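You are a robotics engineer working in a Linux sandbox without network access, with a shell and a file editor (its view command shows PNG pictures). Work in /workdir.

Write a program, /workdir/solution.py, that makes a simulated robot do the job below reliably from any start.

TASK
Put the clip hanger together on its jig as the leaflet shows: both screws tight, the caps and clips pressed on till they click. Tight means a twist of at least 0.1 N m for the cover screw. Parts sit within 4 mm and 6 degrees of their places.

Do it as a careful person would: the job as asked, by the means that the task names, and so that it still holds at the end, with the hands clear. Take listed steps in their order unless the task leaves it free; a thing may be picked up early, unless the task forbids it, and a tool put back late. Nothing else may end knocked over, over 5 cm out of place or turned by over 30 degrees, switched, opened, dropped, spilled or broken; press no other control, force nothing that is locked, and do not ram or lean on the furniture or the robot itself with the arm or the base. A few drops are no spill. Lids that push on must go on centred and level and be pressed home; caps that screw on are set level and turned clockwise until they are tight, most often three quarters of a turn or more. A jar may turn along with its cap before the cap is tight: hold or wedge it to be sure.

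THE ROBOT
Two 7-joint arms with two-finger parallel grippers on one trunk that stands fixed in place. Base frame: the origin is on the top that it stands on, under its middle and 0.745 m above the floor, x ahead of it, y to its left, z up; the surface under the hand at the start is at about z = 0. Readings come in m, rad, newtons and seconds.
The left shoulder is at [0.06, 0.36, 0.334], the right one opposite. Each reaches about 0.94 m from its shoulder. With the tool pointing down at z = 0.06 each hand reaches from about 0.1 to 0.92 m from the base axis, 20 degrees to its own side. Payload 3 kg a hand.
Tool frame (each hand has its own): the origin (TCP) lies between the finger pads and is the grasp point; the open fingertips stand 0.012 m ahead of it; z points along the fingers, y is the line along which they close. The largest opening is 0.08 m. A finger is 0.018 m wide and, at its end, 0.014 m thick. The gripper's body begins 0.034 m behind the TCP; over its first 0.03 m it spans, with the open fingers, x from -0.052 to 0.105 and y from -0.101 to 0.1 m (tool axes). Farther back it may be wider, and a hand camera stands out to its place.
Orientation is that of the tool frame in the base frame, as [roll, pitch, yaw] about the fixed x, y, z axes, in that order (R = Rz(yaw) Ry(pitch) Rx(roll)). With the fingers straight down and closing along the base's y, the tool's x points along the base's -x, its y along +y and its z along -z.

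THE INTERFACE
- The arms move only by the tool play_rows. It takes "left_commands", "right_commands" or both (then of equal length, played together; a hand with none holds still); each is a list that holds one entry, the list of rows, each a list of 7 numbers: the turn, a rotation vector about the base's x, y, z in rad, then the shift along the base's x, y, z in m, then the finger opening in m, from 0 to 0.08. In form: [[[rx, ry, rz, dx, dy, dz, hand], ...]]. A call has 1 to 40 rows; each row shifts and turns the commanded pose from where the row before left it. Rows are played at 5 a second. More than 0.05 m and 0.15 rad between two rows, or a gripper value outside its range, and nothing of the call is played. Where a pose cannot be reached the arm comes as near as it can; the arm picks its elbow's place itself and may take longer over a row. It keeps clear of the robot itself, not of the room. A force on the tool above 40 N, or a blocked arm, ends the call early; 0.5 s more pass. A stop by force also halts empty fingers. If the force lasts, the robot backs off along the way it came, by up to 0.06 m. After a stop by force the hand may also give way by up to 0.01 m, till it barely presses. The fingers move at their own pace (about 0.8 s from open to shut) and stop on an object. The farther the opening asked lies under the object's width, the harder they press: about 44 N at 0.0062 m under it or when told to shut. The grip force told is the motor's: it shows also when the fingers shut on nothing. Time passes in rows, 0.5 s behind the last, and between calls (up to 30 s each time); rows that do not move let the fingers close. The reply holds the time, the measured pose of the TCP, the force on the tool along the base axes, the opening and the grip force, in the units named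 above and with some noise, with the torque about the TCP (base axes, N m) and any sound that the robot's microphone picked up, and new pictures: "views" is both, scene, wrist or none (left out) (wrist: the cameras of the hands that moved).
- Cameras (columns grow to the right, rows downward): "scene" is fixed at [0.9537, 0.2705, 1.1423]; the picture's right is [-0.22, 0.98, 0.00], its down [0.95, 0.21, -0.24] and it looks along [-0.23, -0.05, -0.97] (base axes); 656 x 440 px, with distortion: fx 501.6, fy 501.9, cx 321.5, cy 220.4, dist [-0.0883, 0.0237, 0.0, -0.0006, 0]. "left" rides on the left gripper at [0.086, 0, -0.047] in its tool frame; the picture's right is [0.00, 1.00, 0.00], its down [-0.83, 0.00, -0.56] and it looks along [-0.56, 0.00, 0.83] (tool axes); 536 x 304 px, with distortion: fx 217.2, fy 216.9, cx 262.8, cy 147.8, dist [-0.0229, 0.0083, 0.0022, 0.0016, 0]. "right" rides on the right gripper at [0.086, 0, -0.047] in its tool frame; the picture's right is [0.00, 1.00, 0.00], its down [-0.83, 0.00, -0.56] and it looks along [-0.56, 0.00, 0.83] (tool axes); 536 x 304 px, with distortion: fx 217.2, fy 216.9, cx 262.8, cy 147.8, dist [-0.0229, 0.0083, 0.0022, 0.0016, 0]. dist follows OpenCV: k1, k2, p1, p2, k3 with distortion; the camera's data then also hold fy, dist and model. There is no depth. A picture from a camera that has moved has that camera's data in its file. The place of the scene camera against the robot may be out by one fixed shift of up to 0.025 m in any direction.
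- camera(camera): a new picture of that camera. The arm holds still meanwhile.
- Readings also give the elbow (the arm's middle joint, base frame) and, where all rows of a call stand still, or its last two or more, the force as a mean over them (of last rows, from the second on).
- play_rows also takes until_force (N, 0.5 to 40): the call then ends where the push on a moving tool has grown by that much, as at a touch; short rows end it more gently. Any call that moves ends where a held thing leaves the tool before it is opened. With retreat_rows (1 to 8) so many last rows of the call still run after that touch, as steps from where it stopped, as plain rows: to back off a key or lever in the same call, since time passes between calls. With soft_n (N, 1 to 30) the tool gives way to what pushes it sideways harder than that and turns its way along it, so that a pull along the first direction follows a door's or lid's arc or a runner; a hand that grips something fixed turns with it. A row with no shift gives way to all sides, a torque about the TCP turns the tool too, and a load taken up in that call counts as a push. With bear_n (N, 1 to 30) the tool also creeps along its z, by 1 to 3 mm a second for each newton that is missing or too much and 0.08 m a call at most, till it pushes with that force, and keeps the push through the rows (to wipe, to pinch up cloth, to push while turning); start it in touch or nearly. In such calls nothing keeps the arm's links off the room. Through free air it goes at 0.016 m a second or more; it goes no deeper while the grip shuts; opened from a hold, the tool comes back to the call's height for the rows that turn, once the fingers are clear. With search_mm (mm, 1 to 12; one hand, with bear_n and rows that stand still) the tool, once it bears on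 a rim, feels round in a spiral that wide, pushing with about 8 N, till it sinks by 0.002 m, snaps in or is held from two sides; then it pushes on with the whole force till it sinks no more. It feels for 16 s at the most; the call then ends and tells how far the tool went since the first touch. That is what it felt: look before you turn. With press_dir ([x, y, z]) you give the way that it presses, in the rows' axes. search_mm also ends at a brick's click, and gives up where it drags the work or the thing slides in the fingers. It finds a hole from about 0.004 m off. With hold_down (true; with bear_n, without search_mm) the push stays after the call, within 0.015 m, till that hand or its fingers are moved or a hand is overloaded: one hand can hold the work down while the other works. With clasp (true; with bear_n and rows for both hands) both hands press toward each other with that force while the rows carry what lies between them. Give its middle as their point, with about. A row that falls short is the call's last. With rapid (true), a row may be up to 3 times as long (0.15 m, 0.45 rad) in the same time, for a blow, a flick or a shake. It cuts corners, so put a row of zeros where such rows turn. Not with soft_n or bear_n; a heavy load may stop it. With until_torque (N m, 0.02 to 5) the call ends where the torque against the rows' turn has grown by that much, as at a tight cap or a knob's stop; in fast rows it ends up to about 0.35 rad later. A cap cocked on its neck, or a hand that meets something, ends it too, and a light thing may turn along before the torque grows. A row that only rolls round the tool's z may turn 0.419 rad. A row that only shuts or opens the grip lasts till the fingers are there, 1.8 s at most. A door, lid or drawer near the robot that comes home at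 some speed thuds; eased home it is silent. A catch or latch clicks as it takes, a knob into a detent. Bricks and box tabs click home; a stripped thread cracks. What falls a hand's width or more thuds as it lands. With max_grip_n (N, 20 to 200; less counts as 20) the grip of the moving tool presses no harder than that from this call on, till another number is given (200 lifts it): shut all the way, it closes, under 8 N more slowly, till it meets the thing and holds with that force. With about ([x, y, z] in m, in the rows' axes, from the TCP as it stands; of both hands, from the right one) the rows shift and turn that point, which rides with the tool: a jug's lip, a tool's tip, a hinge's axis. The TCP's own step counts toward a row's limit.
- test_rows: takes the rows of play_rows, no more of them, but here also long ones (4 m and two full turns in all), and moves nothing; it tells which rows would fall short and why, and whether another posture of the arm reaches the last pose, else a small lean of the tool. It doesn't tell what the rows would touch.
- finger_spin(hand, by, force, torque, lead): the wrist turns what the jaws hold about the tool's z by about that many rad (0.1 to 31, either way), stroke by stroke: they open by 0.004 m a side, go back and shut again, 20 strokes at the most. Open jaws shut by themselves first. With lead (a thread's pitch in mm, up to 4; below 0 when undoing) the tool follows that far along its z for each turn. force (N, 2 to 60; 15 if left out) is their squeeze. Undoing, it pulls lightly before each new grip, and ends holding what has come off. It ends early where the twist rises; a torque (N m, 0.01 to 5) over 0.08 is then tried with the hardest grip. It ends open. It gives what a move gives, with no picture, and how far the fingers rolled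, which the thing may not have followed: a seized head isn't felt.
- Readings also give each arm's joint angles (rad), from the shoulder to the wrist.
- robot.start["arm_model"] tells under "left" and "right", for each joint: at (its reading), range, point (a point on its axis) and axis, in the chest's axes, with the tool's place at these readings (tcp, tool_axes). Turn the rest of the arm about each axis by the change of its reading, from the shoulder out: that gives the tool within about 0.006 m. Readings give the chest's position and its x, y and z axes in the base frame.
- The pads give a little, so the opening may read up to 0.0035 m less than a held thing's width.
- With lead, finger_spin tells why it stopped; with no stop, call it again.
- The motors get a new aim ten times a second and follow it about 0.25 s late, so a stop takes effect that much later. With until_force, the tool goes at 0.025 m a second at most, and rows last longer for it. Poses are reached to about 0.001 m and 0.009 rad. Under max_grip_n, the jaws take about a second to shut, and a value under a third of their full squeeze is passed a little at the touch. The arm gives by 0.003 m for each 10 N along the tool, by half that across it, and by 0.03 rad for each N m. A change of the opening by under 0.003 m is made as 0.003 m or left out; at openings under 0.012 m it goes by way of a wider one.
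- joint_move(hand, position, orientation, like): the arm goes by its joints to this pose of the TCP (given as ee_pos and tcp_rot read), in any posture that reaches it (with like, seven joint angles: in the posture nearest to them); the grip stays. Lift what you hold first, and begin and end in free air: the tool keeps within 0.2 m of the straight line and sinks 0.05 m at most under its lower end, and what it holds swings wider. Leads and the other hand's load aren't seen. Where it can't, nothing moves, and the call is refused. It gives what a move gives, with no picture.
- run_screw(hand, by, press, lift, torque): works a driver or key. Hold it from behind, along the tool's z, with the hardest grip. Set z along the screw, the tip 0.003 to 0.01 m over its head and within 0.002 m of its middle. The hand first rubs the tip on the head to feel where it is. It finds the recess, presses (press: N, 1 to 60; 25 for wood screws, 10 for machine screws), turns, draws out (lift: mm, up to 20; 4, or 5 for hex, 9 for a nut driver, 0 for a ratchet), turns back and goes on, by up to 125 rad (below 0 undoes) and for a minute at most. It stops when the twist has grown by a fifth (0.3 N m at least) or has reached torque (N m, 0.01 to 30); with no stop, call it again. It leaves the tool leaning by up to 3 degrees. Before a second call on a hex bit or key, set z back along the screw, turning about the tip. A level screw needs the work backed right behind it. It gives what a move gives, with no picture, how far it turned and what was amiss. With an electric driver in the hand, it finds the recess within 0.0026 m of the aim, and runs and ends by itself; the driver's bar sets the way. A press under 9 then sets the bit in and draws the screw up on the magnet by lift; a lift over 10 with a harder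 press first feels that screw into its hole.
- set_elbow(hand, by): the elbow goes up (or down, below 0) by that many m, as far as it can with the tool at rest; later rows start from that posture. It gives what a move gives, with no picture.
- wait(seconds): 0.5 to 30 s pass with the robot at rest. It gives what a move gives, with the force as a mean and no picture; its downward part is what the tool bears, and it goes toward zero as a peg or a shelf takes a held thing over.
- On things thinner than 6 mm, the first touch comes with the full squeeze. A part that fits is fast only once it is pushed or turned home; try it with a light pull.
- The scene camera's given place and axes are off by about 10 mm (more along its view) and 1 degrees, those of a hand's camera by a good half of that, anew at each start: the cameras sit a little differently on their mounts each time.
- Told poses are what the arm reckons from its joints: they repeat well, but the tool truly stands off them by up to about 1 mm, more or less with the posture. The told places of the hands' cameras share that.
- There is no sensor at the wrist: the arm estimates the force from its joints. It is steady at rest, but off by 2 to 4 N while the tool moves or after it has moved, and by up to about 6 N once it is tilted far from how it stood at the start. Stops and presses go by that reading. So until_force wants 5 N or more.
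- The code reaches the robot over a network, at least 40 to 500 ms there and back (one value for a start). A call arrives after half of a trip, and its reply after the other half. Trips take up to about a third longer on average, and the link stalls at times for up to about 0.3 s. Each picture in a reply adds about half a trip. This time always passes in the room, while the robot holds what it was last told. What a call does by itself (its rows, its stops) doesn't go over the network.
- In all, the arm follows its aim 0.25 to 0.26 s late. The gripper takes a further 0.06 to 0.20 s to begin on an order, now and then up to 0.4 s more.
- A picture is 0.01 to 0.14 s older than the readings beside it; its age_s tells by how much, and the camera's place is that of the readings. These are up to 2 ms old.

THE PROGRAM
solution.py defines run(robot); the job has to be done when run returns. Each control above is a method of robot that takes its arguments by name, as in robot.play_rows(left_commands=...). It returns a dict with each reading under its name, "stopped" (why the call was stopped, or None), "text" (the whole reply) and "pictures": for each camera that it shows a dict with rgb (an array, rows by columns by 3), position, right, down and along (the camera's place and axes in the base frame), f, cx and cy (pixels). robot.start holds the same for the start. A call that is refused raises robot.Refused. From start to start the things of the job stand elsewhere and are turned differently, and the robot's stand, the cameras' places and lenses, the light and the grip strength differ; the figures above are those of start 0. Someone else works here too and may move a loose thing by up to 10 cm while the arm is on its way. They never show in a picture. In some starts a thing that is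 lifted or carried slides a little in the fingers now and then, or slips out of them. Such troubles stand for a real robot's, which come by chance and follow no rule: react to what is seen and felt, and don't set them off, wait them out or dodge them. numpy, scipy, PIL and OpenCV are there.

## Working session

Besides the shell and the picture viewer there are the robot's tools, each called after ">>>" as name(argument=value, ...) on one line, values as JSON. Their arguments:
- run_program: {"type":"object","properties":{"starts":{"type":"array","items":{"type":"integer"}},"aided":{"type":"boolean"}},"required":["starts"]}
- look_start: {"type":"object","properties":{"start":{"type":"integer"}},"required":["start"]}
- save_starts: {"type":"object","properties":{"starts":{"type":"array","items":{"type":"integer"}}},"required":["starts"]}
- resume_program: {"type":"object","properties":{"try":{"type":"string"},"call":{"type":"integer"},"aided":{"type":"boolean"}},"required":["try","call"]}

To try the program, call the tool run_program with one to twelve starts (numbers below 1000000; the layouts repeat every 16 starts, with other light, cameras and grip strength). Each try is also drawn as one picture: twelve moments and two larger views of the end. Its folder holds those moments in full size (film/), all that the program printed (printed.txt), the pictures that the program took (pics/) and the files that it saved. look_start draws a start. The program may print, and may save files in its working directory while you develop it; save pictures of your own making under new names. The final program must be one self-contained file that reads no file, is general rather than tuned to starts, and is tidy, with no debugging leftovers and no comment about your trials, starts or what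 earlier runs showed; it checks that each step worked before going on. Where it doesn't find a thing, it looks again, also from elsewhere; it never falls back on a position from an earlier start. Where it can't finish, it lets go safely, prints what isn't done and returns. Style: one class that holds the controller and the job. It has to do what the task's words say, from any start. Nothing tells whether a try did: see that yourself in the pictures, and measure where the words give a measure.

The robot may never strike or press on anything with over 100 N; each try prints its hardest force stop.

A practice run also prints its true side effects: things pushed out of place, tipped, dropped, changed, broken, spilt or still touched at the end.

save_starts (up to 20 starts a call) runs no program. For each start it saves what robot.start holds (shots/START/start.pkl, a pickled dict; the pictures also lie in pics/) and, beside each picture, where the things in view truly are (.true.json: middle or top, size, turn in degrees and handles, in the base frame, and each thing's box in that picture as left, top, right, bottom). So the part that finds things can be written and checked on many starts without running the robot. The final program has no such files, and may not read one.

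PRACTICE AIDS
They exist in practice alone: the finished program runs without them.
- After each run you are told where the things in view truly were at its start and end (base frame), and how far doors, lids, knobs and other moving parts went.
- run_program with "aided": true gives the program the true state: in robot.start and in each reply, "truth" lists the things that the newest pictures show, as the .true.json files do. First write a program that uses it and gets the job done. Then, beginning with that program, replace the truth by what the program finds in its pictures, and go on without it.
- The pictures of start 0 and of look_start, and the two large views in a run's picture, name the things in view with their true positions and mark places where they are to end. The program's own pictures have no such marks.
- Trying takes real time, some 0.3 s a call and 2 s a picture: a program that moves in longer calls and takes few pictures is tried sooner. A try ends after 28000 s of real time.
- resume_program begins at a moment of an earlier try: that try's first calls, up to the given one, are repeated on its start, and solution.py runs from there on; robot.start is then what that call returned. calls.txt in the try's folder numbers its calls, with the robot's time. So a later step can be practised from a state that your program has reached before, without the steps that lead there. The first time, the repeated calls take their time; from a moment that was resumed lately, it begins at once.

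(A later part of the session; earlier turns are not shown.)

```bash
cd /workdir && cat src/e_robot* src/f_plan* src/g_survey*
```

```text
class Assembler:
    """The controller and the job.

    A hand's pose is that of its upright frame: the origin is the grasp point, z points back along the fingers,
    y is the closing line and the camera is on the side of -x.
    """

    def __init__(self, robot):
        self.robot = robot
        self.reply = robot.start
        self.arms = robot.start["arm_model"]
        self.chest = 1000 * np.array(robot.start["chest position"])
        self.aim = {hand: self.hand(hand) for hand in HANDS}
        self.opening = dict.fromkeys(HANDS, WIDE)
        self.mount = {camera: np.eye(4) for camera in HANDS + ("scene",)}
        self.cast = {camera: cast_of(picture["rgb"].astype(np.float32))
                     for camera, picture in robot.start["pictures"].items()}
        self.held = dict.fromkeys(HANDS)
        self.things = [self.thing("base", shift(*self.shoulder(hand)[:2])) for hand in HANDS]
        self.ceiling = 275.0
        self.jig = None

    # ------------------------------------------------------------ readings

    def call(self, control, **arguments):
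        self.reply = getattr(self.robot, control)(**arguments)
        return self.reply

    def hand(self, hand):
        pose = shift(*1000 * np.array(self.reply[hand + "_ee_pos"]))
        pose[:3, :3] = Rotation.from_euler("xyz", self.reply[hand + "_tcp_rot"]).as_matrix()
        return pose @ DOWN

    def width(self, hand):
        return 1000 * self.reply[hand + "_gripper_width"]

    def view(self, camera, picture):
        told = shift(*1000 * np.array(picture["position"]))
        told[:3, :3] = Rotation.from_matrix(np.c_[picture["right"], picture["down"], picture["along"]]).as_matrix()
        view = SimpleNamespace(
            camera=camera, rgb=picture["rgb"].astype(np.float32), told=told, pose=told @ self.mount[camera],
            matrix=np.array([[picture["f"], 0, picture["cx"]], [0, picture.get("fy", picture["f"]), picture["cy"]],
                             [0, 0, 1]]),
            lens=np.array(picture.get("dist", np.zeros(5)), float), cast=self.cast[camera],
            clear=np.pad(np.ones(np.array(picture["rgb"].shape[:2]) - 4, np.float32), 2))
        view.maps = colours(view.rgb, view.cast)
        if camera in HANDS:
            view.hand, view.width = self.hand(camera), self.width(camera)
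            self.mask_fingers(view, 0.5 if self.mount[camera][:3, 3].any() else 7.0)
        return view

    @staticmethod
    def mask_fingers(view, margin):
        half = view.width / 2
        for side in (-1, 1):
            for levels in (((-TIP, 0, 14.5, 9), (9, 0, 15.5, 9.5)), ((9, 6, 15.5, 9.5), (34, 14, 30, 11))):
                corners = [(sx * (depth + margin), side * (half + y), z - margin)
                           for z, inner, outer, depth in levels for y in (inner - margin, outer + margin)
                           for sx in (-1, 1)]
                cv2.fillConvexPoly(view.clear, shadow(view, apply(view.hand, corners)), 0)

    def snap(self, hand):
        """A picture from the hand's camera, with the arm at rest."""
        self.play(hand, [self.aim[hand]] * 2, views="wrist")
        return self.view(hand, self.reply["pictures"][hand])

    # ------------------------------------------------------------ the arms

    def shoulder(self, hand):
        return self.chest + 1000 * np.array(self.arms[hand]["point"][0])

    def bearing(self, hand, pose):
        """The direction from the shoulder to the pose."""
        x, y, _ = pose[:3, 3] - self.shoulder(hand)
        return np.degrees(np.arctan2(y, x))

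    def twist(self, hand, pose):
        """The hand's yaw, counted the way round that its wrist can go."""
        middle = self.bearing(hand, pose) + (-45 if hand == "left" else 45)
        return middle + wrap(yaw_of(pose) - middle)

    def links(self, hand, angles):
        """The hand's pose and the joints' points and axes at these joint angles."""
        arm = self.arms[hand]
        pose, points, axes = shift(*self.chest), [], []
        for point, axis, angle in zip(1000 * np.array(arm["point"]), unit(np.array(arm["axis"])), angles - arm["at"]):
            points.append(apply(pose, point))
            axes.append(pose[:3, :3] @ axis)
            joint = spin(*np.degrees(angle) * axis)
            joint[:3, 3] = point - joint[:3, :3] @ point
            pose = pose @ joint
        tool = shift(*1000 * np.array(arm["tcp"]))
        tool[:3, :3] = np.array(arm["tool_axes"]).T
        return pose @ tool @ DOWN, np.array(points), np.array(axes)

    def posture(self, hand, pose):
        """The joints' points with the elbow up and the hand at the pose, or None if that is hard on the arm."""
        sign = self.arms[hand]["axis"][0][2]
        bearing = self.bearing(hand, pose)
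        angles = np.array([np.radians(sign * bearing), 0.7, 0, 1.8, 0, 0.8,
                           np.radians(sign * (bearing - self.twist(hand, pose)))])
        free = [0, 1, 3, 4, 5, 6]
        for _ in range(16):
            now, points, axes = self.links(hand, angles)
            turn = cv2.Rodrigues(pose[:3, :3] @ now[:3, :3].T)[0].ravel()
            error = np.r_[(pose[:3, 3] - now[:3, 3]) / 300, turn]
            if norm(error) < 0.002:
                low, high = np.array(self.arms[hand]["range"]).T
                easy = angles[3] > 0.62 and abs(angles[4]) < 1.3
                return points if easy and np.all(np.minimum(angles - low, high - angles) > JOINT_MARGINS) else None
            jacobian = np.c_[np.cross(axes, now[:3, 3] - points) / 300, axes].T[:, free]
            step = jacobian.T @ np.linalg.solve(jacobian @ jacobian.T + 1e-4 * np.eye(6), error)
            angles[free] += step * min(1, 0.5 / np.abs(step).max())
        return None

    def line(self, hand, start, end, stride=25.0):
        """Poses from start to end, a row apart, turning the way round that the wrist can go."""
        ends = np.array([np.r_[pose[:3, 3], turn_of(pose @ spin(z=-yaw_of(pose)))[:2], self.twist(hand, pose)]
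                         for pose in (start, end)])
        span = ends[1] - ends[0]
        count = int(max(norm(span[:3]) / stride, (norm(span[3:5]) + abs(span[5])) / 8)) + 1
        return [shift(x, y, z) @ spin(a, b) @ spin(z=yaw)
                for x, y, z, a, b, yaw in np.linspace(*ends, count + 1)[1:]]

    def play(self, hand, poses, opening=None, **options):
        """Runs the hand through the poses; returns why it was stopped, or None."""
        if opening is not None:
            self.opening[hand] = float(np.clip(opening, 0, WIDE))
        for first in range(0, len(poses), 40):
            track = [self.aim[hand]] + poses[first:first + 40]
            steps = [gap(a, b) for a, b in zip(track, track[1:])]
            rows = [[*map(float, np.radians(step[3:])), *map(float, step[:3] / 1000), self.opening[hand] / 1000]
                    for step in steps]
            reply = self.call("play_rows", **{hand + "_commands": [rows]}, **options)
            short = any(key.startswith(hand + " hand out of reach") for key in reply)
            astray = np.abs(gap(track[-1], self.hand(hand))).max() > 1.8
            self.aim[hand] = self.hand(hand) if reply["stopped"] or astray else track[-1]
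            if reply["stopped"] or short:
                return reply["stopped"] or "out of reach"
        return None

    def move(self, hand, pose, stride=25.0, **options):
        return self.play(hand, self.line(hand, self.aim[hand], pose, stride), **options)

    def raise_elbow(self, hand):
        if abs(self.reply[hand + "_joint angles"][2]) > 0.3:
            self.call("set_elbow", hand=hand, by=0.3)

    # ------------------------------------------------------------ keeping clear

    @staticmethod
    def thing(kind, pose):
        return SimpleNamespace(kind=kind, pose=pose, model=MODELS[kind], fitted=False)

    @staticmethod
    def heights(things):
        """A map of how high the things stand, one mm to a cell."""
        prisms = [apply(thing.pose, prism) for thing in things for prism in thing.model.prisms]
        heights = np.zeros((2000, 1400), np.float32)
        for prism in sorted(prisms, key=lambda prism: prism[:, 2].max()):
            hull = cv2.convexHull(np.int32(16 * (prism[:, :2] - CORNER)))
            cv2.fillConvexPoly(heights, hull, prism[:, 2].max(), shift=4)
        return heights

    def lying(self, without=None):
        """The known things that are in no hand."""
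        apart = [held.thing for held in self.held.values() if held] + [without]
        return [thing for thing in self.things if not any(thing is other for other in apart)]

    def relief(self, without=None):
        """The height of all that lies about: as it is, and widened by 2, 7 and 12 mm."""
        heights = np.maximum(self.heights(self.lying(without)), self.ceiling)
        return {margin: cv2.dilate(heights, np.ones((2 * margin + 1,) * 2)) for margin in (0, 2, 7, 12)}

    @staticmethod
    def height_at(heights, points):
        column, row = np.clip(np.round(points[..., :2] - CORNER).astype(int), 0, (1399, 1999)).T
        return heights[row, column].T

    def depth(self, heights, points, floor=0.0):
        """How far the deepest of the points lies in the relief; below zero, how far it is above it."""
        return (np.maximum(self.height_at(heights, points), floor) - points[:, 2]).max()

    @staticmethod
    def fingers(opening):
        return np.array([(x, side * (opening / 2 + y), z) for side in (-1, 1) for x in np.linspace(-9, 9, 5)
                         for y, z in ((0, -TIP), (5, -TIP), (10, -TIP), (14, -TIP), (16, 9), (22, 17), (28, 25))])

    def bulk(self, hand, pose):
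        """Points on the gripper's body, the wrist and the forearm, or None if the pose is out of easy reach."""
        joints = self.posture(hand, pose)
        if joints is None:
            return None
        centres = [joints[4] + share * (joints[3] - joints[4]) for share in (0, 0.25, 0.5)]
        centres.append(apply(pose, (0, 0, 207)))
        return np.vstack([apply(pose, BODY)] + [centre + radius * BALL
                                                for centre, radius in zip(centres, (75, 70, 60, 55))])

    def is_clear(self, hand, pose, relief, margin=4.0):
        bulk = self.bulk(hand, pose)
        return bulk is not None and self.depth(relief[7], bulk) < -margin

    def way(self, hand, stops, relief):
        """The poses of the lowest clear way through the stops, and its cost."""
        poses = stops[:1] + [pose for a, b in zip(stops, stops[1:]) for pose in self.line(hand, a, b)]
        held = self.held[hand]
        low = self.fingers(self.opening[hand])
        if held:
            low = np.vstack([low, apply(held.pose, held.thing.model.skin)])
        floor = 0 if len(poses) < 5 else 20 if held else 45
        heights, cost = [], len(poses)
        for pose in poses:
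            bulk = self.bulk(hand, pose)
            if bulk is None:
                bulk, cost = apply(pose, BODY), cost + 50
            lift = max(self.depth(relief[12], apply(pose, low), floor) + 8, self.depth(relief[12], bulk) + 8, 0)
            heights.append(pose[2, 3] + lift)
            cost += lift / (20 if held else 100)
        raised = [shift(z=min(height, 400) - pose[2, 3]) @ pose
                  for pose, height in zip(poses, ndimage.maximum_filter1d(heights, 3))]
        corners = stops[:1] + raised + stops[-1:]
        return cost, [pose for a, b in zip(corners, corners[1:]) for pose in self.line(hand, a, b, 40)]

    def travel(self, hand, goal, opening=None, **options):
        """Takes the hand to the goal, over or round everything known; returns why it was stopped, or None."""
        self.raise_elbow(hand)
        if opening is not None:
            self.opening[hand] = opening
        start, relief = self.aim[hand], self.relief()
        cost, poses = self.way(hand, [start, goal], relief)
        direct = self.line(hand, start, goal)
        if cost > 2 * len(direct) + 15:
            for radius in (120, 240):
                for x, y in arc(0, 0, radius, range(0, 360, 60)):
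                    other = self.way(hand, [start, shift(x, y) @ direct[len(direct) // 2], goal], relief)
                    cost, poses = min((cost, poses), other, key=lambda way: way[0])
        return self.play(hand, poses, **options)

    def viewpoint(self, hand, point, distance, yaw, pitch=20.0):
        """A clear pose from which the hand's camera looks at the point, as near to the wish as can be."""
        relief = self.relief()
        changes = sorted((abs(turn) / 45 + abs(tip) / 12 + farther / 30, turn, tip, farther)
                         for turn in range(-180, 180, 30) for tip in range(-50, 21, 10) for farther in range(0, 241, 30))
        for _, turn, tip, farther in changes:
            pose = shift(*point) @ spin(z=yaw + turn) @ spin(y=pitch + tip) @ shift(*-LENS - SIGHT * (distance + farther))
            if self.depth(relief[12], apply(pose, self.fingers(self.opening[hand])), 15) < -8:
                if self.is_clear(hand, pose, relief, 10):
                    return pose
        return None

    # ------------------------------------------------------------ finding things

    def park(self, hand):
        if norm(gap(self.aim[hand], PARKS[hand])[:3]) > 30:
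            self.travel(hand, PARKS[hand])

    def look(self, hand, point, distance, yaw, pitch=20.0):
        """A list with the hand's view of the point; it is empty if the point can't be looked at."""
        self.park(HANDS[1 - HANDS.index(hand)])
        pose = self.viewpoint(hand, point, distance, yaw, pitch)
        if pose is None:
            return []
        self.travel(hand, pose)
        return [self.snap(hand)]

    def look_on_jig(self, hand, x, y, distance, yaw=0.0, pitch=20.0, z=PLATE_TOP):
        return self.look(hand, apply(self.jig.pose, (x, y, z)), distance, yaw_of(self.jig.pose) - 90 + yaw, pitch)

    @staticmethod
    def spot_jig(view, rough, turns=(0,)):
        yaws = [yaw_of(rough) + turn + change for turn in turns for change in range(-4, 5, 2)]
        return spot_colour([view], "jig", rough[:2, 3], 40, 0, 1.5, yaws)

    def find_jig(self):
        """Finds the jig by its green plate, and which way it faces by its blocks; returns the views taken."""
        _, plate = best_of([spot_colour([self.view(camera, picture)], "plate", (550, 0), 600, 0, 3.0)
                            for camera, picture in self.reply["pictures"].items()])
        for x, y in [plate[:2, 3]] + [(x, y) for y in (100, 400, -150) for x in (650, 400)]:
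            for view in self.look("left", (x, y, 0), 370, 0, 25):
                _, plate = spot_colour([view], "plate", (x, y), 300, 0, 3.0)
                score, pose = self.spot_jig(view, plate, (0, 180))
                if score > 0.4:
                    self.jig = self.thing("jig", pose)
                    self.things.append(self.jig)
                    return [view]
        raise RuntimeError("the jig was not found")

    def note_tall_things(self, views):
        """Notes where the leaflet and the screwdriver stand, so that the hands can go low."""
        self.things = [thing for thing in self.things if thing.kind not in ("leaflet", "screwdriver")]
        for view in views:
            view.pose = view.told @ self.mount[view.camera]
        score, pose = find_leaflet([masked(view, [self.jig], 15) for view in views], self.jig.pose)
        if score > 0.1:
            self.things.append(self.thing("leaflet", pose))
        score, pose = best_of([spot([view], "screwdriver", view.pose[:2, 3], 450, 0) for view in views])
        if score > 0.33:
            self.things.append(self.thing("screwdriver", pose))
        self.ceiling = 0.0

    def calibrate(self, hand):
        """Measures how the hand's camera sits on its mount, from pictures of the jig."""
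        if hand == "left":
            plan = [(0, 0, 230, 0, 30), (110, -20, 150, 0, 20), (-110, -20, 150, 0, 20), (-60, 0, 170, -80, 30),
                    (0, 0, 170, -170, 5), (60, 0, 170, 80, 0), (0, 0, 120, -10, 0)]
        else:
            plan = [(-70, 0, 230, 0, 10), (-130, -20, 150, 0, 10), (20, 0, 150, 0, 10), (-70, 0, 170, -60, 0),
                    (-70, 0, 170, 100, 25), (-70, 0, 170, 190, 25), (-50, 0, 130, 40, 0)]
        for turn in (0, 20, -20):
            views = [view for x, y, distance, yaw, pitch in plan
                     for view in self.look_on_jig(hand, x, y, distance, yaw + turn, pitch)]
            guesses = [self.spot_jig(view, self.jig.pose)[1] for view in views]
            mount, pose, error = calibrate(views, guesses, 20)
            if error < 0.6:
                self.mount[hand] = mount
                return pose
        raise RuntimeError(f"the {hand} camera could not be calibrated")

    def prepare(self):
        """Finds the jig, calibrates the cameras and finds all that lies round the jig."""
        views = self.find_jig()
        for hand, side in zip(HANDS, (1, -1)):
            views += self.look_on_jig(hand, side * 420, 100, 370, 0, 25)
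            views += self.look_on_jig(hand, side * 120, 250, 350, 180, 10, z=80)
        self.note_tall_things(views)
        self.calibrate("right")
        self.jig.pose = self.calibrate("left")
        self.note_tall_things(views)
        self.survey()

    def hide_others(self, view, kind, thing=None, work=True):
        """The view without the known things that could be taken for a part of this kind, the work included or not."""
        grounds = [] if "wood" in MODELS[kind].colours else ["board"]
        others = [other for other in self.things if other is not thing and other.kind not in grounds + ["jig"]
                  and (work or not other.fitted or other.kind == kind)]
        if kind in ("board", "left arm", "right arm"):
            return masked(masked(view, others, 2), [SimpleNamespace(pose=self.jig.pose, model=MODELS["blocks"])], 2)
        if kind in ("screw", "clip"):
            return masked(masked(view, others, 6), [SimpleNamespace(pose=self.jig.pose, model=MODELS["blocks"])], 3)
        return masked(view, others, 2)

    def floors(self, kind, pose):
        """The heights on which a part may lie there: those of the table, the board, the jig's plate or the work."""
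        points = apply(pose, MODELS[kind].skin)
        heights = self.height_at(self.heights([thing for thing in self.things if thing.kind in ("jig", "board")]), points)
        floors = {0.0 if height < 4 else 8.0 if height < 10 or 16.9 < height < 19 else PLATE_TOP for height in heights}
        floors |= set(self.height_at(self.heights([thing for thing in self.things if thing.fitted]), points).round()) - {0}
        return sorted(floors | {18.0} if 8 in floors and kind in ("cover", "yoke") else floors)

    def seek(self, views, kind, centre, reach, thing=None):
        """The rough pose of the thing, or of another part of its kind than those known, or None."""
        views = [self.hide_others(view, kind, thing) for view in views]
        if not views:
            return None
        score, pose = spot(views, kind, centre, reach, 0 if thing is None else min(thing.pose[2, 3], 18))
        if kind != "board":
            middle = apply(pose, MODELS[kind].middle)
            score, pose = best_of([spot(views, kind, middle, 15, floor) for floor in self.floors(kind, pose)])
        return pose if score > SURE.get(kind, 0.52) else None

    def note_board(self, views):
        pose = self.seek(views, "board", self.jig.pose[:2, 3], 620)
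        if pose is not None:
            views = [view for view in views if norm(view.pose[:2, 3] - pose[:2, 3]) < 260]
            poses = [pose @ spin(z=turn + change) for turn in (0, 180) for change in (-1.5, 0, 1.5)]
            _, pose = search(views, MODELS["board"], poses, 6, 1.0)
            self.things.append(self.thing("board", refine(views, "board", pose, LEVEL)[0]))

    def note_parts(self, views):
        for index, kind in enumerate(PARTS):
            if sum(thing.kind == kind for thing in self.things) > PARTS[:index].count(kind):
                continue
            pose = self.seek(views, kind, self.jig.pose[:2, 3], 620)
            if pose is not None:
                self.things.append(self.thing(kind, pose))
        plates = sorted((thing for thing in self.things if thing.kind in ("cover", "yoke") and not thing.fitted),
                        key=lambda thing: darkness(views, thing.pose))
        if len(plates) == 2:
            for thing, kind in zip(plates, ("yoke", "cover")):
                thing.kind, thing.model = kind, MODELS[kind]

    def survey(self):
        """Looks the table over, from other sides if need be, till every loose part is found."""
        for shifted, yaw in ((0, 0), (70, 50), (-70, -50)):
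            views = [view for hand, side in zip(HANDS, (1, -1))
                     for x, y in ((140, -140), (140, 70), (140, 280), (430, 280), (430, 70), (430, -140))
                     for view in self.look_on_jig(hand, side * x + shifted, y + shifted / 2, 270, yaw, z=0)]
            self.things = [thing for thing in self.things if thing.fitted or thing.kind not in PARTS + ["board"]]
            self.note_board(views)
            self.note_parts(views)
            if sum(thing.kind in PARTS for thing in self.things) == len(PARTS):
                return
```

```bash
cd /workdir && cat src/h_pick* src/i_fit*; for f in harness.py x_dev.py x_job.py x_screw.py build.py dv.py; do echo "#### $f"; cat $f; done
```

```text
    # ------------------------------------------------------------ taking and carrying

    def holds(self, thing):
        """The ways to hold a thing, cheapest first: the hand's pose in its frame, with an opening and a cost."""
        holds = []
        for grip in thing.model.grips:
            for lean in (0, -10, 10, -20, 20, -30, 30):
                for rise in (0, grip.slack / 2, grip.slack):
                    corner = 4 * np.sin(np.radians(abs(lean)))
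                    pose = grip.pose @ shift(z=rise + corner) @ spin(y=lean) @ shift(-5 * np.sign(lean), 0, TIP)
                    holds += [SimpleNamespace(pose=pose, width=grip.width, opening=min(grip.width + spare, WIDE),
                                              play=grip.play, suits=grip.cost < 1 and not lean,
                                              cost=grip.cost + abs(lean) / 10 + rise / 5 + 8 / spare)
                              for spare in (14, 7)]
        return sorted(holds, key=lambda hold: hold.cost)

    def has_room(self, pose, hold, relief):
        fingers = np.vstack([self.fingers(hold.opening), self.fingers(hold.width)])
        return self.depth(relief[2], apply(pose, fingers)) < 0 and self.depth(relief[7], apply(pose, BODY)) < -4

    def can_reach(self, hand, pose, relief):
        return self.is_clear(hand, pose, relief) and self.posture(hand, shift(z=45) @ pose) is not None

    def plan(self, thing, seats, hands=HANDS, direct=False, relief=None):
        """The best way to take the thing, or None; seat is set if the hand can go on to fit it there."""
        relief = relief or self.relief(thing)
        best = None
        for hold in self.holds(thing):
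            pose = thing.pose @ hold.pose
            if thing.kind == "screw" and not hold.play > 2 and not (hold.suits and self.floors("screw", thing.pose) == [PLATE_TOP]):
                continue
            if best and hold.cost >= best.cost or direct and not hold.suits or not self.has_room(pose, hold, relief):
                continue
            for hand in hands:
                if self.can_reach(hand, pose, relief):
                    seat = next((seat for seat in seats if hold.suits
                                 and norm(apply(seat, hold.pose[:3, 3])[:2] - self.shoulder(hand)[:2]) < 770
                                 and self.can_reach(hand, seat @ hold.pose, relief)), None)
                    cost = hold.cost + 4 * (seat is None)
                    cost += norm(pose[:2, 3] - self.shoulder(hand)[:2]) / 1000
                    if (not best or cost < best.cost) and not (direct and seat is None):
                        best = SimpleNamespace(hand=hand, hold=hold, seat=seat, cost=cost)
        return best

    def measure(self, thing, views):
        """Refines a loose part's pose; returns whether its edges agree with that."""
        views = [self.hide_others(view, thing.kind, thing, False) for view in views]
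        if thing.kind == "screw":
            middle = apply(thing.pose, thing.model.middle)
            score, thing.pose = best_of([refine_screw(views, middle, floor) for floor in self.floors("screw", thing.pose)])
            return score > 0.3
        pose, share = refine(views, thing.kind, thing.pose, LEVEL if thing.kind == "cap" else FREE)
        floor = min(self.floors(thing.kind, pose), key=lambda floor: abs(floor - pose[2, 3]))
        if thing.kind != "hook" and tilt_of(pose) < 8 and abs(pose[2, 3] - floor) < 4:
            flat, flat_share = refine(views, thing.kind, frame(*pose[:2, 3], floor, yaw_of(pose)), LEVEL)
            if flat_share > share - 0.1:
                pose, share = flat, flat_share
        thing.pose = pose
        return share > 0.55 or thing.kind == "cap"

    def inspect(self, hand, thing):
        """Looks closely at a loose part and notes how it lies; returns the views, none if it isn't there."""
        kind, middle = thing.kind, apply(thing.pose, thing.model.middle)
        yaw, pitch = self.bearing(hand, thing.pose), 20
        if kind == "clip":
            yaw, pitch = yaw + wrap(2 * (yaw_of(thing.pose) - yaw)) / 2, 0
        views = self.look(hand, middle, NEAR.get(kind, 130), yaw, pitch)
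        pose = self.seek(views, kind, middle, 60, thing)
        if pose is None:
            return []
        thing.pose = pose
        if not self.measure(thing, views):
            return []
        if kind == "clip" and jaw_sign(views[0], thing.pose) < 0:
            thing.pose = thing.pose @ frame(0, -20, 0, 180)
        return views

    def find_again(self, hand, thing):
        """Seeks a part that is not where it was: first round that place, then on the whole table."""
        middle = apply(thing.pose, thing.model.middle)
        for turn in (0, 70):
            views = self.look(hand, middle, 280, self.bearing(hand, thing.pose) + turn)
            pose = self.seek(views, thing.kind, middle, 200, thing)
            if pose is not None:
                thing.pose = pose
                return
        self.survey()

    def set_fingers(self, hand, opening):
        self.play(hand, [self.aim[hand]], opening)

    def ease(self, hand):
        """Takes the pressure off after a touch."""
        self.move(hand, shift(z=max(self.reply[hand + "_contact_force"][2], 0) / STIFFNESS) @ self.aim[hand])

    def pick(self, hand, thing, hold, views):
        """Grips the thing, if a last look finds it unmoved; returns whether it is in the hand."""
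        self.travel(hand, shift(z=45) @ thing.pose @ hold.pose, hold.opening)
        view = self.snap(hand)
        middle = apply(thing.pose, thing.model.middle)
        if not self.measure(thing, [view]) or norm((apply(thing.pose, thing.model.middle) - middle)[:2]) > 6:
            return False
        self.measure(thing, views + [view])
        goal = thing.pose @ hold.pose
        self.move(hand, shift(z=30) @ goal)
        if self.move(hand, goal, 4, until_force=8):
            self.ease(hand)
        x, _, z = (inv(goal) @ self.hand(hand))[:3, 3]
        if z < 2.5:
            self.set_fingers(hand, 0)
            if -hold.play - 2 < self.width(hand) - hold.width < hold.play and self.width(hand) > 3:
                self.held[hand] = SimpleNamespace(thing=thing, width=self.width(hand),
                                                  pose=shift(-x, 0, -z) @ inv(hold.pose))
                return True
            self.set_fingers(hand, hold.opening)
        self.move(hand, shift(z=30) @ goal)
        return False

    def let_go(self, hand, spare=8.0):
        """Opens the fingers and lifts the hand off."""
        held, self.held[hand] = self.held[hand], None
        held.thing.pose = self.hand(hand) @ held.pose
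        self.set_fingers(hand, max(held.width + spare, 14))
        self.move(hand, shift(z=30) @ self.aim[hand], 10)

    def is_holding(self, hand):
        """Whether the part is still in the hand; if not, it is noted as lying below."""
        held = self.held[hand]
        if held and abs(self.width(hand) - held.width) > 2.5:
            self.let_go(hand)
            held.thing.pose = frame(*held.thing.pose[:2, 3], 0, yaw_of(held.thing.pose))
        return self.held[hand] is not None

    def carry(self, hand, goal):
        """Takes the held part to the hand's goal; returns whether it arrived."""
        for _ in range(3):
            stopped = self.travel(hand, goal)
            if not self.is_holding(hand) or not stopped:
                break
        return self.held[hand] is not None and not stopped

    def free_places(self, thing, relief):
        """Poses on and round the jig in which the thing would lie flat and clear, the handiest first."""
        now, rest = thing.pose, LYING if thing.kind == "screw" else shift(*-thing.model.middle[:2])
        spots = np.array([(x, y, 0) for x in range(-400, 401, 20) for y in range(-130, 211, 20)], float)
        places = []
        for yaw in range(0, 360, 30):
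            points = spots[:, None] + apply(spin(z=yaw) @ rest, thing.model.skin)
            inside = np.all(np.abs(points[..., :2] - (0, 40)) < (430, 190), axis=(1, 2))
            low = self.height_at(relief[0], apply(self.jig.pose, points)).min(1)
            high = self.height_at(relief[12], apply(self.jig.pose, points)).max(1)
            for (x, y, _), floor in zip(spots[inside & (low == high)], low[inside & (low == high)]):
                pose = self.jig.pose @ frame(x, y, floor, yaw) @ rest
                if floor in (0, PLATE_TOP):
                    turn = abs(wrap(yaw_of(pose) - yaw_of(now)))
                    places.append((norm(pose[:2, 3] - now[:2, 3]) / 100 + turn / 90 + (floor == 0), pose))
        return [pose for _, pose in sorted(places, key=lambda place: place[0])]

    def put_down(self, hand, pose):
        goal = pose @ inv(self.held[hand].pose)
        if self.carry(hand, shift(z=14) @ goal):
            if self.move(hand, shift(z=-4) @ goal, 2, until_force=6):
                self.ease(hand)
            self.let_go(hand)

    def ferry(self, hand, seats):
        """Lays the held part where a hand can take it in a way that suits its seat."""
        held, relief = self.held[hand], self.relief()
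        fitters = [other for other in HANDS if norm(seats[0][:2, 3] - self.shoulder(other)[:2]) < 760]
        for pose in self.free_places(held.thing, relief):
            near = [other for other in fitters if norm(pose[:2, 3] - self.shoulder(other)[:2]) < 730]
            if near and self.can_reach(hand, pose @ inv(held.pose), relief):
                if self.plan(self.thing(held.thing.kind, pose), seats, near, True, relief):
                    return self.put_down(hand, pose)
        self.put_down(hand, held.thing.pose)

    def take(self, kind, seats):
        """Gets a loose part of this kind into a hand that can fit it; returns that hand and its seat."""
        for _ in range(12):
            loose = [thing for thing in self.things if thing.kind == kind and not thing.fitted]
            if not loose:
                self.survey()
                continue
            plans = [(self.plan(thing, seats), thing) for thing in loose]
            plan, thing = min(plans, key=lambda pair: pair[0].cost if pair[0] else np.inf)
            hand = plan.hand if plan else HANDS[int(thing.pose[1, 3] < 0)]
            views = self.inspect(hand, thing)
            if not views:
                self.find_again(hand, thing)
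                continue
            plan = self.plan(thing, seats, [hand])
            if plan and self.pick(hand, thing, plan.hold, views):
                if plan.seat is not None:
                    return hand, plan.seat
                self.ferry(hand, seats)
        raise RuntimeError(f"the {kind} could not be taken")

    # ------------------------------------------------------------ fitting parts

    def work(self):
        return [self.jig] + [thing for thing in self.things if thing.fitted]

    def part(self, kind):
        return next(thing for thing in self.work() if thing.kind == kind)

    def layer(self, view, thing, heights):
        """What fit needs to find those edges of a thing that nothing hides."""
        edges = carried(thing.pose, thing.model.edges)
        rays = unit(view.pose[:3, 3] - edges[:, :3])
        starts = edges[:, :3] + edges[:, 3:6] * 0.7 + (0, 0, 1.5)
        points = starts[:, None] + rays[:, None] * np.arange(0, 70, 1.5)[:, None]
        free = np.all(self.height_at(heights, points) < points[..., 2], axis=1)
        return view, view.rgb @ TINTS.get(thing.kind, RED), thing.model.edges[free]

    def locate(self, view, things):
        """The move that takes these things from where they are noted to where the view shows them."""
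        heights = self.heights(self.lying())
        layers = [(view, image, carried(inv(self.jig.pose) @ thing.pose, edges)) for thing in things
                  if thing.model.edges is not None for _, image, edges in [self.layer(view, thing, heights)] if len(edges)]
        pose, share = fit(layers, self.jig.pose, (2, 2, 1, 0.3, 0.3, 0.5), (4, 2.5, 1.5))
        return pose @ inv(self.jig.pose)

    def measure_held(self, hand, view):
        """Notes how the part lies in the hand, in which it may have slid; returns whether it was found there."""
        held = self.held[hand]
        trials = []
        for slides in ([(0, 0, 0)], SLIDES):
            for x, z, pitch in slides:
                pose = view.hand @ shift(x, 0, z) @ spin(y=pitch) @ held.pose
                layers = layers_of(view, held.thing.kind, pose)
                trials += [fit(layers, pose, (2, 2, 1, 2, 2, 2), reaches)[::-1] for reaches in ((4, 2, 1.5), (9, 5, 2.5, 1.5))]
            share, pose = best_of(trials)
            if share > 0.75:
                break
        if share > 0.5:
            held.pose, held.thing.pose = inv(view.hand) @ pose, pose
        return share > 0.5

    def aim_at(self, hand, seat):
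        """The hand's pose that puts its part on the seat, by a picture that shows both."""
        view = self.snap(hand)
        self.measure_held(hand, view)
        seen = self.locate(masked(view, [self.held[hand].thing], 2), self.work())
        return seen @ seat @ inv(self.held[hand].pose)

    def settle(self, hand, goal):
        """Comes down to the goal, always from the same side because the joints stick, and makes good what is amiss."""
        out = unit(np.r_[goal[:2, 3] - self.shoulder(hand)[:2], 0])
        aside = np.r_[-3 * out[1], 3 * out[0], 10, 1.5 * out[:2], 2]
        target = goal
        for _ in range(2):
            self.play(hand, self.line(hand, self.aim[hand], nudge(target, aside))
                      + [nudge(target, share * aside) for share in (1, 0.6, 0.3, 0.1, 0, 0)])
            error = gap(self.hand(hand), goal)
            if norm(error[:2]) < 0.45 and norm(error[3:5]) < 0.4 and abs(error[5]) < 0.25:
                break
            target = nudge(self.aim[hand], error)

    def lower(self, hand, goal, beyond, force=7.0):
        """Goes straight down till it touches; returns how far the hand then is above the goal."""
        drop = self.hand(hand)[2, 3] - goal[2, 3] + beyond
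        if self.move(hand, shift(z=-drop) @ self.aim[hand], 1.2, until_force=force):
            self.ease(hand)
        return self.hand(hand)[2, 3] - goal[2, 3]

    def feel(self, hand, goal, reach=3.0, force=10.0):
        """Feels round for the way down; returns how far the hand then is above the goal."""
        self.play(hand, [self.aim[hand]] * 2, bear_n=force, search_mm=reach)
        self.aim[hand] = self.hand(hand)
        return self.hand(hand)[2, 3] - goal[2, 3]

    def insert(self, hand, seat, depth):
        """Lowers the held part onto its seat, whose guides it meets that far above; returns whether it is there."""
        for _ in range(3):
            if not self.carry(hand, shift(z=depth + 25) @ seat @ inv(self.held[hand].pose)):
                return False
            goal = self.aim_at(hand, seat)
            self.move(hand, shift(z=depth + 6) @ goal)
            goal = self.aim_at(hand, seat)
            self.settle(hand, shift(z=depth + 3) @ goal)
            height = self.lower(hand, goal, 4)
            for _ in range(2):
                if height > 2:
                    height = self.feel(hand, goal)
            if height < depth / 2:
                return True
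            self.move(hand, shift(z=depth + 6) @ goal, 5)
        return False

    def check(self, hand, thing, seat):
        """Looks whether the part lies on its seat, and notes where all on the jig lies now."""
        x, y, z = apply(inv(self.jig.pose) @ seat, thing.model.middle)
        view, = self.look_on_jig(hand, x / 2, y / 2, 150, z=z)
        thing.pose, thing.fitted = seat, True
        view.pose = inv(self.locate(view, [self.jig])) @ view.pose
        heights = self.heights(self.lying())
        pose, share = fit([self.layer(view, thing, heights)], seat, (2, 2, 1, 1, 1, 2), (4, 2.5, 1.5))
        error = gap(seat, pose)
        if share < 0.6 or norm(error[:2]) > 3 or abs(error[2]) > 3 or tilt_of(pose) > 3:
            thing.pose, thing.fitted = pose, False
            return False
        for other in self.work()[1:]:
            layer = self.layer(view, other, heights)
            if len(layer[2]) > 12:
                other.pose, _ = fit([layer], other.pose, LEVEL, (4, 2.5, 1.5))
        return True

    def fit_part(self, kind, seats, depth):
        for _ in range(5):
            hand, seat = self.take(kind, seats)
            thing = self.held[hand].thing
            if self.insert(hand, seat, depth):
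                self.let_go(hand, 6)
                if self.check(hand, thing, seat):
                    return
            elif self.held[hand]:
                self.ferry(hand, seats)
        raise RuntimeError(f"the {kind} could not be fitted")
#### harness.py
import pickle as _pk, base64 as _b64, zlib as _zl, sys as _sys, traceback as _tb
_n=[0]; _tag=['']; _calls=[0]; _seen={}
_view=Assembler.view
def _who():
    f=_sys._getframe(2)
    while f and f.f_code.co_name in('snap','play','move','look','look_on_jig','<listcomp>','_logged','w'): f=f.f_back
    return f.f_code.co_name.replace('_','')
def _logged(self,camera,picture):
    v=_view(self,camera,picture); _n[0]+=1
    d=dict(vars(v)); d['rgb']=picture['rgb']; d['maps']=None; d['clear']=d['clear'].astype(np.uint8); d['truth']=self.reply.get('truth'); d['time']=self.reply.get('time_s'); d['call']=_calls[0]
    d['things']=[(t.kind,t.pose.copy(),t.fitted) for t in self.things]; d['held']={h:(x.thing.kind,x.pose.copy()) for h,x in self.held.items() if x}
    _pk.dump(d,open(f'view_{_n[0]:03d}_{_who()}{_tag[0]}.pkl','wb')); v.number=_n[0]
    return v
Assembler.view=_logged
_call=Assembler.call
_log=open('log.txt','w') if 'DV' not in globals() else None
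def L(*a): print(*a,file=_log,flush=True)
def _counted(self,control,**k):
    r=_call(self,control,**k); _calls[0]+=1
    h=k.get('hand') or ('left' if 'left_commands' in k else 'right')
    o=' '.join(f'{x[:7]}={S(y)}' for x,y in k.items() if 'commands' not in x and x!='hand')
    odd={x:y for x,y in r.items() if not x.startswith(('left_','right_','chest','stopped in')) and 'joints allow' not in x and x not in('text','pictures','truth','time_s','stopped')}
    L('   #%d %.0fs %s %s %s'%(_calls[0],r['time_s'],_who(),h[0],'' if control=='play_rows' else control),o or '',P(self.hand(h)),'w%.1f'%self.width(h),'F',np.round(r[h+'_contact_force'],0),(r['stopped'] or '').replace('the force on the tool changed by as much as was asked','TOUCH').replace('it sank and bears again, or is held from two sides','SANK').split('; the commanded')[0].replace('stopped in ',''),odd or '')
    return r
Assembler.call=_counted
np.set_printoptions(suppress=True)
def P(T): return 'None' if T is None else '(%.1f %.1f %.1f y%.1f t%.1f)'%(*T[:3,3],yaw_of(T),tilt_of(T))
_KIND={'pinned yoke':('yoke',(0,0,11.5)),'brass hook':('hook',(0,43.5,7)),'left hanger arm':('left arm',(-96.5,-28.5,16.5)),'right hanger arm':('right arm',(96.5,-28.5,16.5)),
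 'yoke cover':('cover',(0,0,2.5)),'cranked trouser bar':('bar',(0,-12.5,7.5)),'cover screw':('screw',(0,0,7.5)),'domed cap':('cap',(0,0,8)),'trouser clip':('clip',(0,-10,7)),
 'fittings board':('board',(0,0,9)),'leaflet':('leaflet',(0,96,132.5)),'stubby screwdriver':('screwdriver',None)}
def true_things(truth):
    if isinstance(truth,dict): truth=truth['things']
    out=[]
    for t in truth or []:
        if t['name'] not in _KIND: continue
        k,c=_KIND[t['name']]; p=1000*np.array(t['centre'])
        T=frame(p[0],p[1],0) if c is None else frame(*p,t['yaw'])@shift(*-np.array(c))
        out.append((k,T,p,t))
    return out
def ERR(a,kind,pose):
    c=apply(pose,_KIND2[kind]); o=[x for x in true_things(a.reply.get('truth')) if x[0]==kind]
    if not o: return ''
    k,T,p,t=min(o,key=lambda x:norm(x[2]-c)); turn=MODELS[kind].turn
    return 'err %s yaw %.1f tilt %s'%((c-p).round(1),(yaw_of(pose)-t['yaw']+turn/2)%turn-turn/2,t['tilt'])
_KIND2={k:c or (0,0,52) for k,c in _KIND.values()}
def save(a,name):
    d={k:v for k,v in vars(a).items() if k not in('robot','reply')}; ms=[t.model for t in a.things]
    for t in a.things: t.model=None
    _pk.dump((_calls[0],_n[0],d),open(f'state_{name}.pkl','wb')); L('STATE',name,_calls[0])
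    for t,m in zip(a.things,ms): t.model=m
def restore(robot):
    a=Assembler.__new__(Assembler); _calls[0],_n[0],d=_pk.loads(_zl.decompress(_b64.b64decode(_STATE))); vars(a).update(d); a.robot=robot; a.reply=robot.start
    for t in a.things: t.model=MODELS[t.kind]
    return a
def trace(name,show=None,owner=None):
    f=getattr(Assembler,name)
    def w(self,*x,**k):
        r=f(self,*x,**k); L(name,*(S(y) for y in x),'->',S(r),show(self,r,*x) if show else ''); return r
    setattr(Assembler,name,w)
def S(y):
    if isinstance(y,np.ndarray): return P(y) if y.shape==(4,4) else str(y.round(1)) if y.size<8 else 'arr'
    if isinstance(y,(list,tuple)): return '['+' '.join(S(z) for z in y[:6])+']'
    if isinstance(y,SimpleNamespace): return y.kind+P(y.pose) if hasattr(y,'kind') else 'v%s'%y.number if hasattr(y,'number') else '{'+' '.join(k+'='+S(v) for k,v in vars(y).items() if k not in('grip',))+'}'
    return '%.2f'%y if isinstance(y,(float,np.floating)) else str(y)
#### x_dev.py
_s=spot
def spot(views,kind,*x):
    r=_s(views,kind,*x); L('  spot',kind,'%.2f'%r[0],P(r[1])); return r
_f=fit
def fit(layers,pose,spread,reaches):
    r=_f(layers,pose,spread,reaches)
    if reaches[-1]==1.5: L('  fit',_who(),[len(l[2]) for l in layers],'%.2f'%r[1],gap(np.eye(4),inv(pose)@r[0]).round(2))
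    return r
trace('measure',lambda a,r,t,v:ERR(a,t.kind,t.pose)); trace('inspect'); trace('pick'); trace('find_again'); trace('put_down'); trace('lower'); trace('feel'); trace('aim_at'); trace('insert'); trace('take')
trace('check',lambda a,r,h,t,s:' | '.join(o.kind+str(gap(np.eye(4),inv(a.jig.pose)@o.pose).round(2)) for o in a.work()[1:]))
def run(robot):
    a=restore(robot) if _STATE else Assembler(robot)
    if not _STATE: a.prepare(); save(a,'prep')
    try: JOB(a)
    except Exception as e: print(_tb.format_exc()[-600:])
    print('fitted',[t.kind for t in a.things if t.fitted],a.reply['time_s'])
def has(a,k,n=1): return sum(t.kind==k and t.fitted for t in a.things)>=n
#### x_job.py
def JOB(a):
    STOP=["yoke"]
    if not has(a,'yoke'): a.fit_part('yoke',[a.jig.pose@shift(z=12)],5); save(a,'yoke')
    for k,z,d in(('hook',4,12),('right arm',4,19),('left arm',4,19),('cover',18,5)):
        if not has(a,k): a.fit_part(k,[level(a.part('yoke').pose)@shift(z=z+12-a.part('yoke').pose[2,3])],d); save(a,k.replace(' ',''))
#### x_screw.py
_JOB=JOB
def JOB(a):
    _JOB(a)
    c=a.part('cover').pose
    seats=[frame(*apply(c,(24,0,0.5)),yaw) for yaw in(0,-30,30,-60,60,-90,90)]
    hand,seat=a.take('screw',seats); save(a,'held')
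    a.snap(hand); a.move(hand,shift(z=15)@a.aim[hand]); a.snap(hand)
    goal=seat@inv(a.held[hand].pose)
    for z in(30,9):
        a.carry(hand,shift(z=z)@goal); a.snap(hand)
    a.settle(hand,shift(z=7)@goal); z=a.lower(hand,goal,2,6); a.snap(hand)
    if z>2:
        a.play(hand,[a.aim[hand]]*2,bear_n=6,search_mm=3,press_dir=[0,0,-1]); a.aim[hand]=a.hand(hand); a.snap(hand)
    print(z,gap(goal,a.hand(hand)).round(1))
    a.set_fingers(hand,19); a.snap(hand); a.let_go(hand); a.snap(hand); a.look_on_jig(hand,0,0,110,z=35); save(a,'in')
#### build.py
import sys,glob,pickle,zlib,base64
src=''.join(open(f).read() for f in sorted(glob.glob('/workdir/src/*.py')))
open('/workdir/sol.py','w').write(src)
args=sys.argv[1:]; state='None'
if '-r' in args:
    i=args.index('-r'); a,b=args[i+1].split('_'); d=glob.glob(f'/workdir/runs/{int(a):03d}_start{b}')[0]; raw=open(f'{d}/state_{args[i+2]}.pkl','rb').read()
    print('resume',d.split('/')[-1],'call',pickle.loads(raw)[0]); state=repr(base64.b64encode(zlib.compress(raw)).decode()); args=args[:i]
if args:
    src+='\n\n_STATE='+state+'\n'+open('/workdir/harness.py').read()+'\n\n'+''.join(open(f).read()+'\n' for f in args)
open('/workdir/solution.py','w').write(src)
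compile(src,'solution.py','exec')
#### dv.py
import pickle,glob,sys,time,os
exec(open('/workdir/sol.py').read())
exec('import pickle as _pk\ndef P'+open('/workdir/harness.py').read().split('def P',1)[1])
def rundir(r):
    r=str(r)
    if '_' in r: a,b=r.split('_'); return glob.glob(f'/workdir/runs/{int(a):03d}_start{b}')[0]
    return sorted(glob.glob(f'/workdir/runs/{int(r):03d}_*'))[0]
def lv(f,mount=None):
    d=pickle.load(open(f,'rb')); v=SimpleNamespace(**d); v.raw=v.rgb; v.rgb=v.rgb.astype(np.float32); v.clear=v.clear.astype(np.float32); v.maps=colours(v.rgb,v.cast); v.name=f.split('view_')[-1][:-4]
    if mount: v.pose=v.told@mount[v.camera]
    return v
def views(r,pat='*',cal=True):
    d=rundir(r); m=pickle.load(open(d+'/cal.pkl','rb'))[1] if cal and os.path.exists(d+'/cal.pkl') else None
    return [lv(f,m) for f in sorted(glob.glob(f'{d}/view_{pat}.pkl'))]
def seen(r): return pickle.load(open(rundir(r)+'/seen.pkl','rb'))
def jigof(r): return pickle.load(open(rundir(r)+'/cal.pkl','rb'))[0]
TH=Assembler.thing
def state(r,name):
    a=Assembler.__new__(Assembler); vars(a).update(pickle.load(open(rundir(r)+f'/state_{name}.pkl','rb'))[2])
    for t in a.things: t.model=MODELS[t.kind]
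    return a
SURVEYS=['8_16','8_18','9_19','9_23','9_25','9_27','9_29']
def label(im,t): 
    im=np.ascontiguousarray(np.clip(im,0,255).astype(np.uint8)); cv2.putText(im,str(t),(3,14),0,0.45,(255,0,255),1); return im
def draw(v,kind,T,sc=1,col=(255,0,255),im=None,edges=None):
    if im is None: im=cv2.resize(v.raw,None,fx=sc,fy=sc,interpolation=cv2.INTER_CUBIC)
    for p in project(v,apply(T,((MODELS[kind].edges if MODELS[kind].edges is not None else silhouette(v,MODELS[kind],T)) if edges is None else edges)[:,:3])): cv2.circle(im,tuple(np.int32(np.clip(((p+.5)*sc-.5)*8,-1e6,1e6))),4,col,-1,cv2.LINE_AA,3)
    return im
def crop(v,im,point,w,h,sc=1):
    c=(project(v,np.array(point,float)[None])[0]+.5)*sc
    return cv2.warpAffine(im,np.float32([[1,0,round(w/2-c[0])],[0,1,round(h/2-c[1])]]),(w,h))
def sheet(f,ims,cols,sc=1):
    ims=[cv2.resize(np.clip(i,0,255).astype(np.uint8),None,fx=sc,fy=sc,interpolation=cv2.INTER_CUBIC if sc>=1 else cv2.INTER_AREA) for i in ims]
    h=max(i.shape[0] for i in ims);w=max(i.shape[1] for i in ims);W=np.zeros((-(-len(ims)//cols)*h,cols*w,3),np.uint8)
    for k,i in enumerate(ims): W[k//cols*h:k//cols*h+i.shape[0],k%cols*w:k%cols*w+i.shape[1]]=i
    cv2.imwrite(f,W[:,:,::-1])
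if __name__=='__main__' and sys.argv[0].endswith('dv.py'):
    r=sys.argv[1]; cols=int(sys.argv[2]); sc=float(sys.argv[3])
    vs=[v for q in r.split(',') for p in sys.argv[4:] for v in views(q,p)]
    sheet('/workdir/v/a.png',[label(v.raw.copy(),v.name) for v in vs],cols,sc)
```

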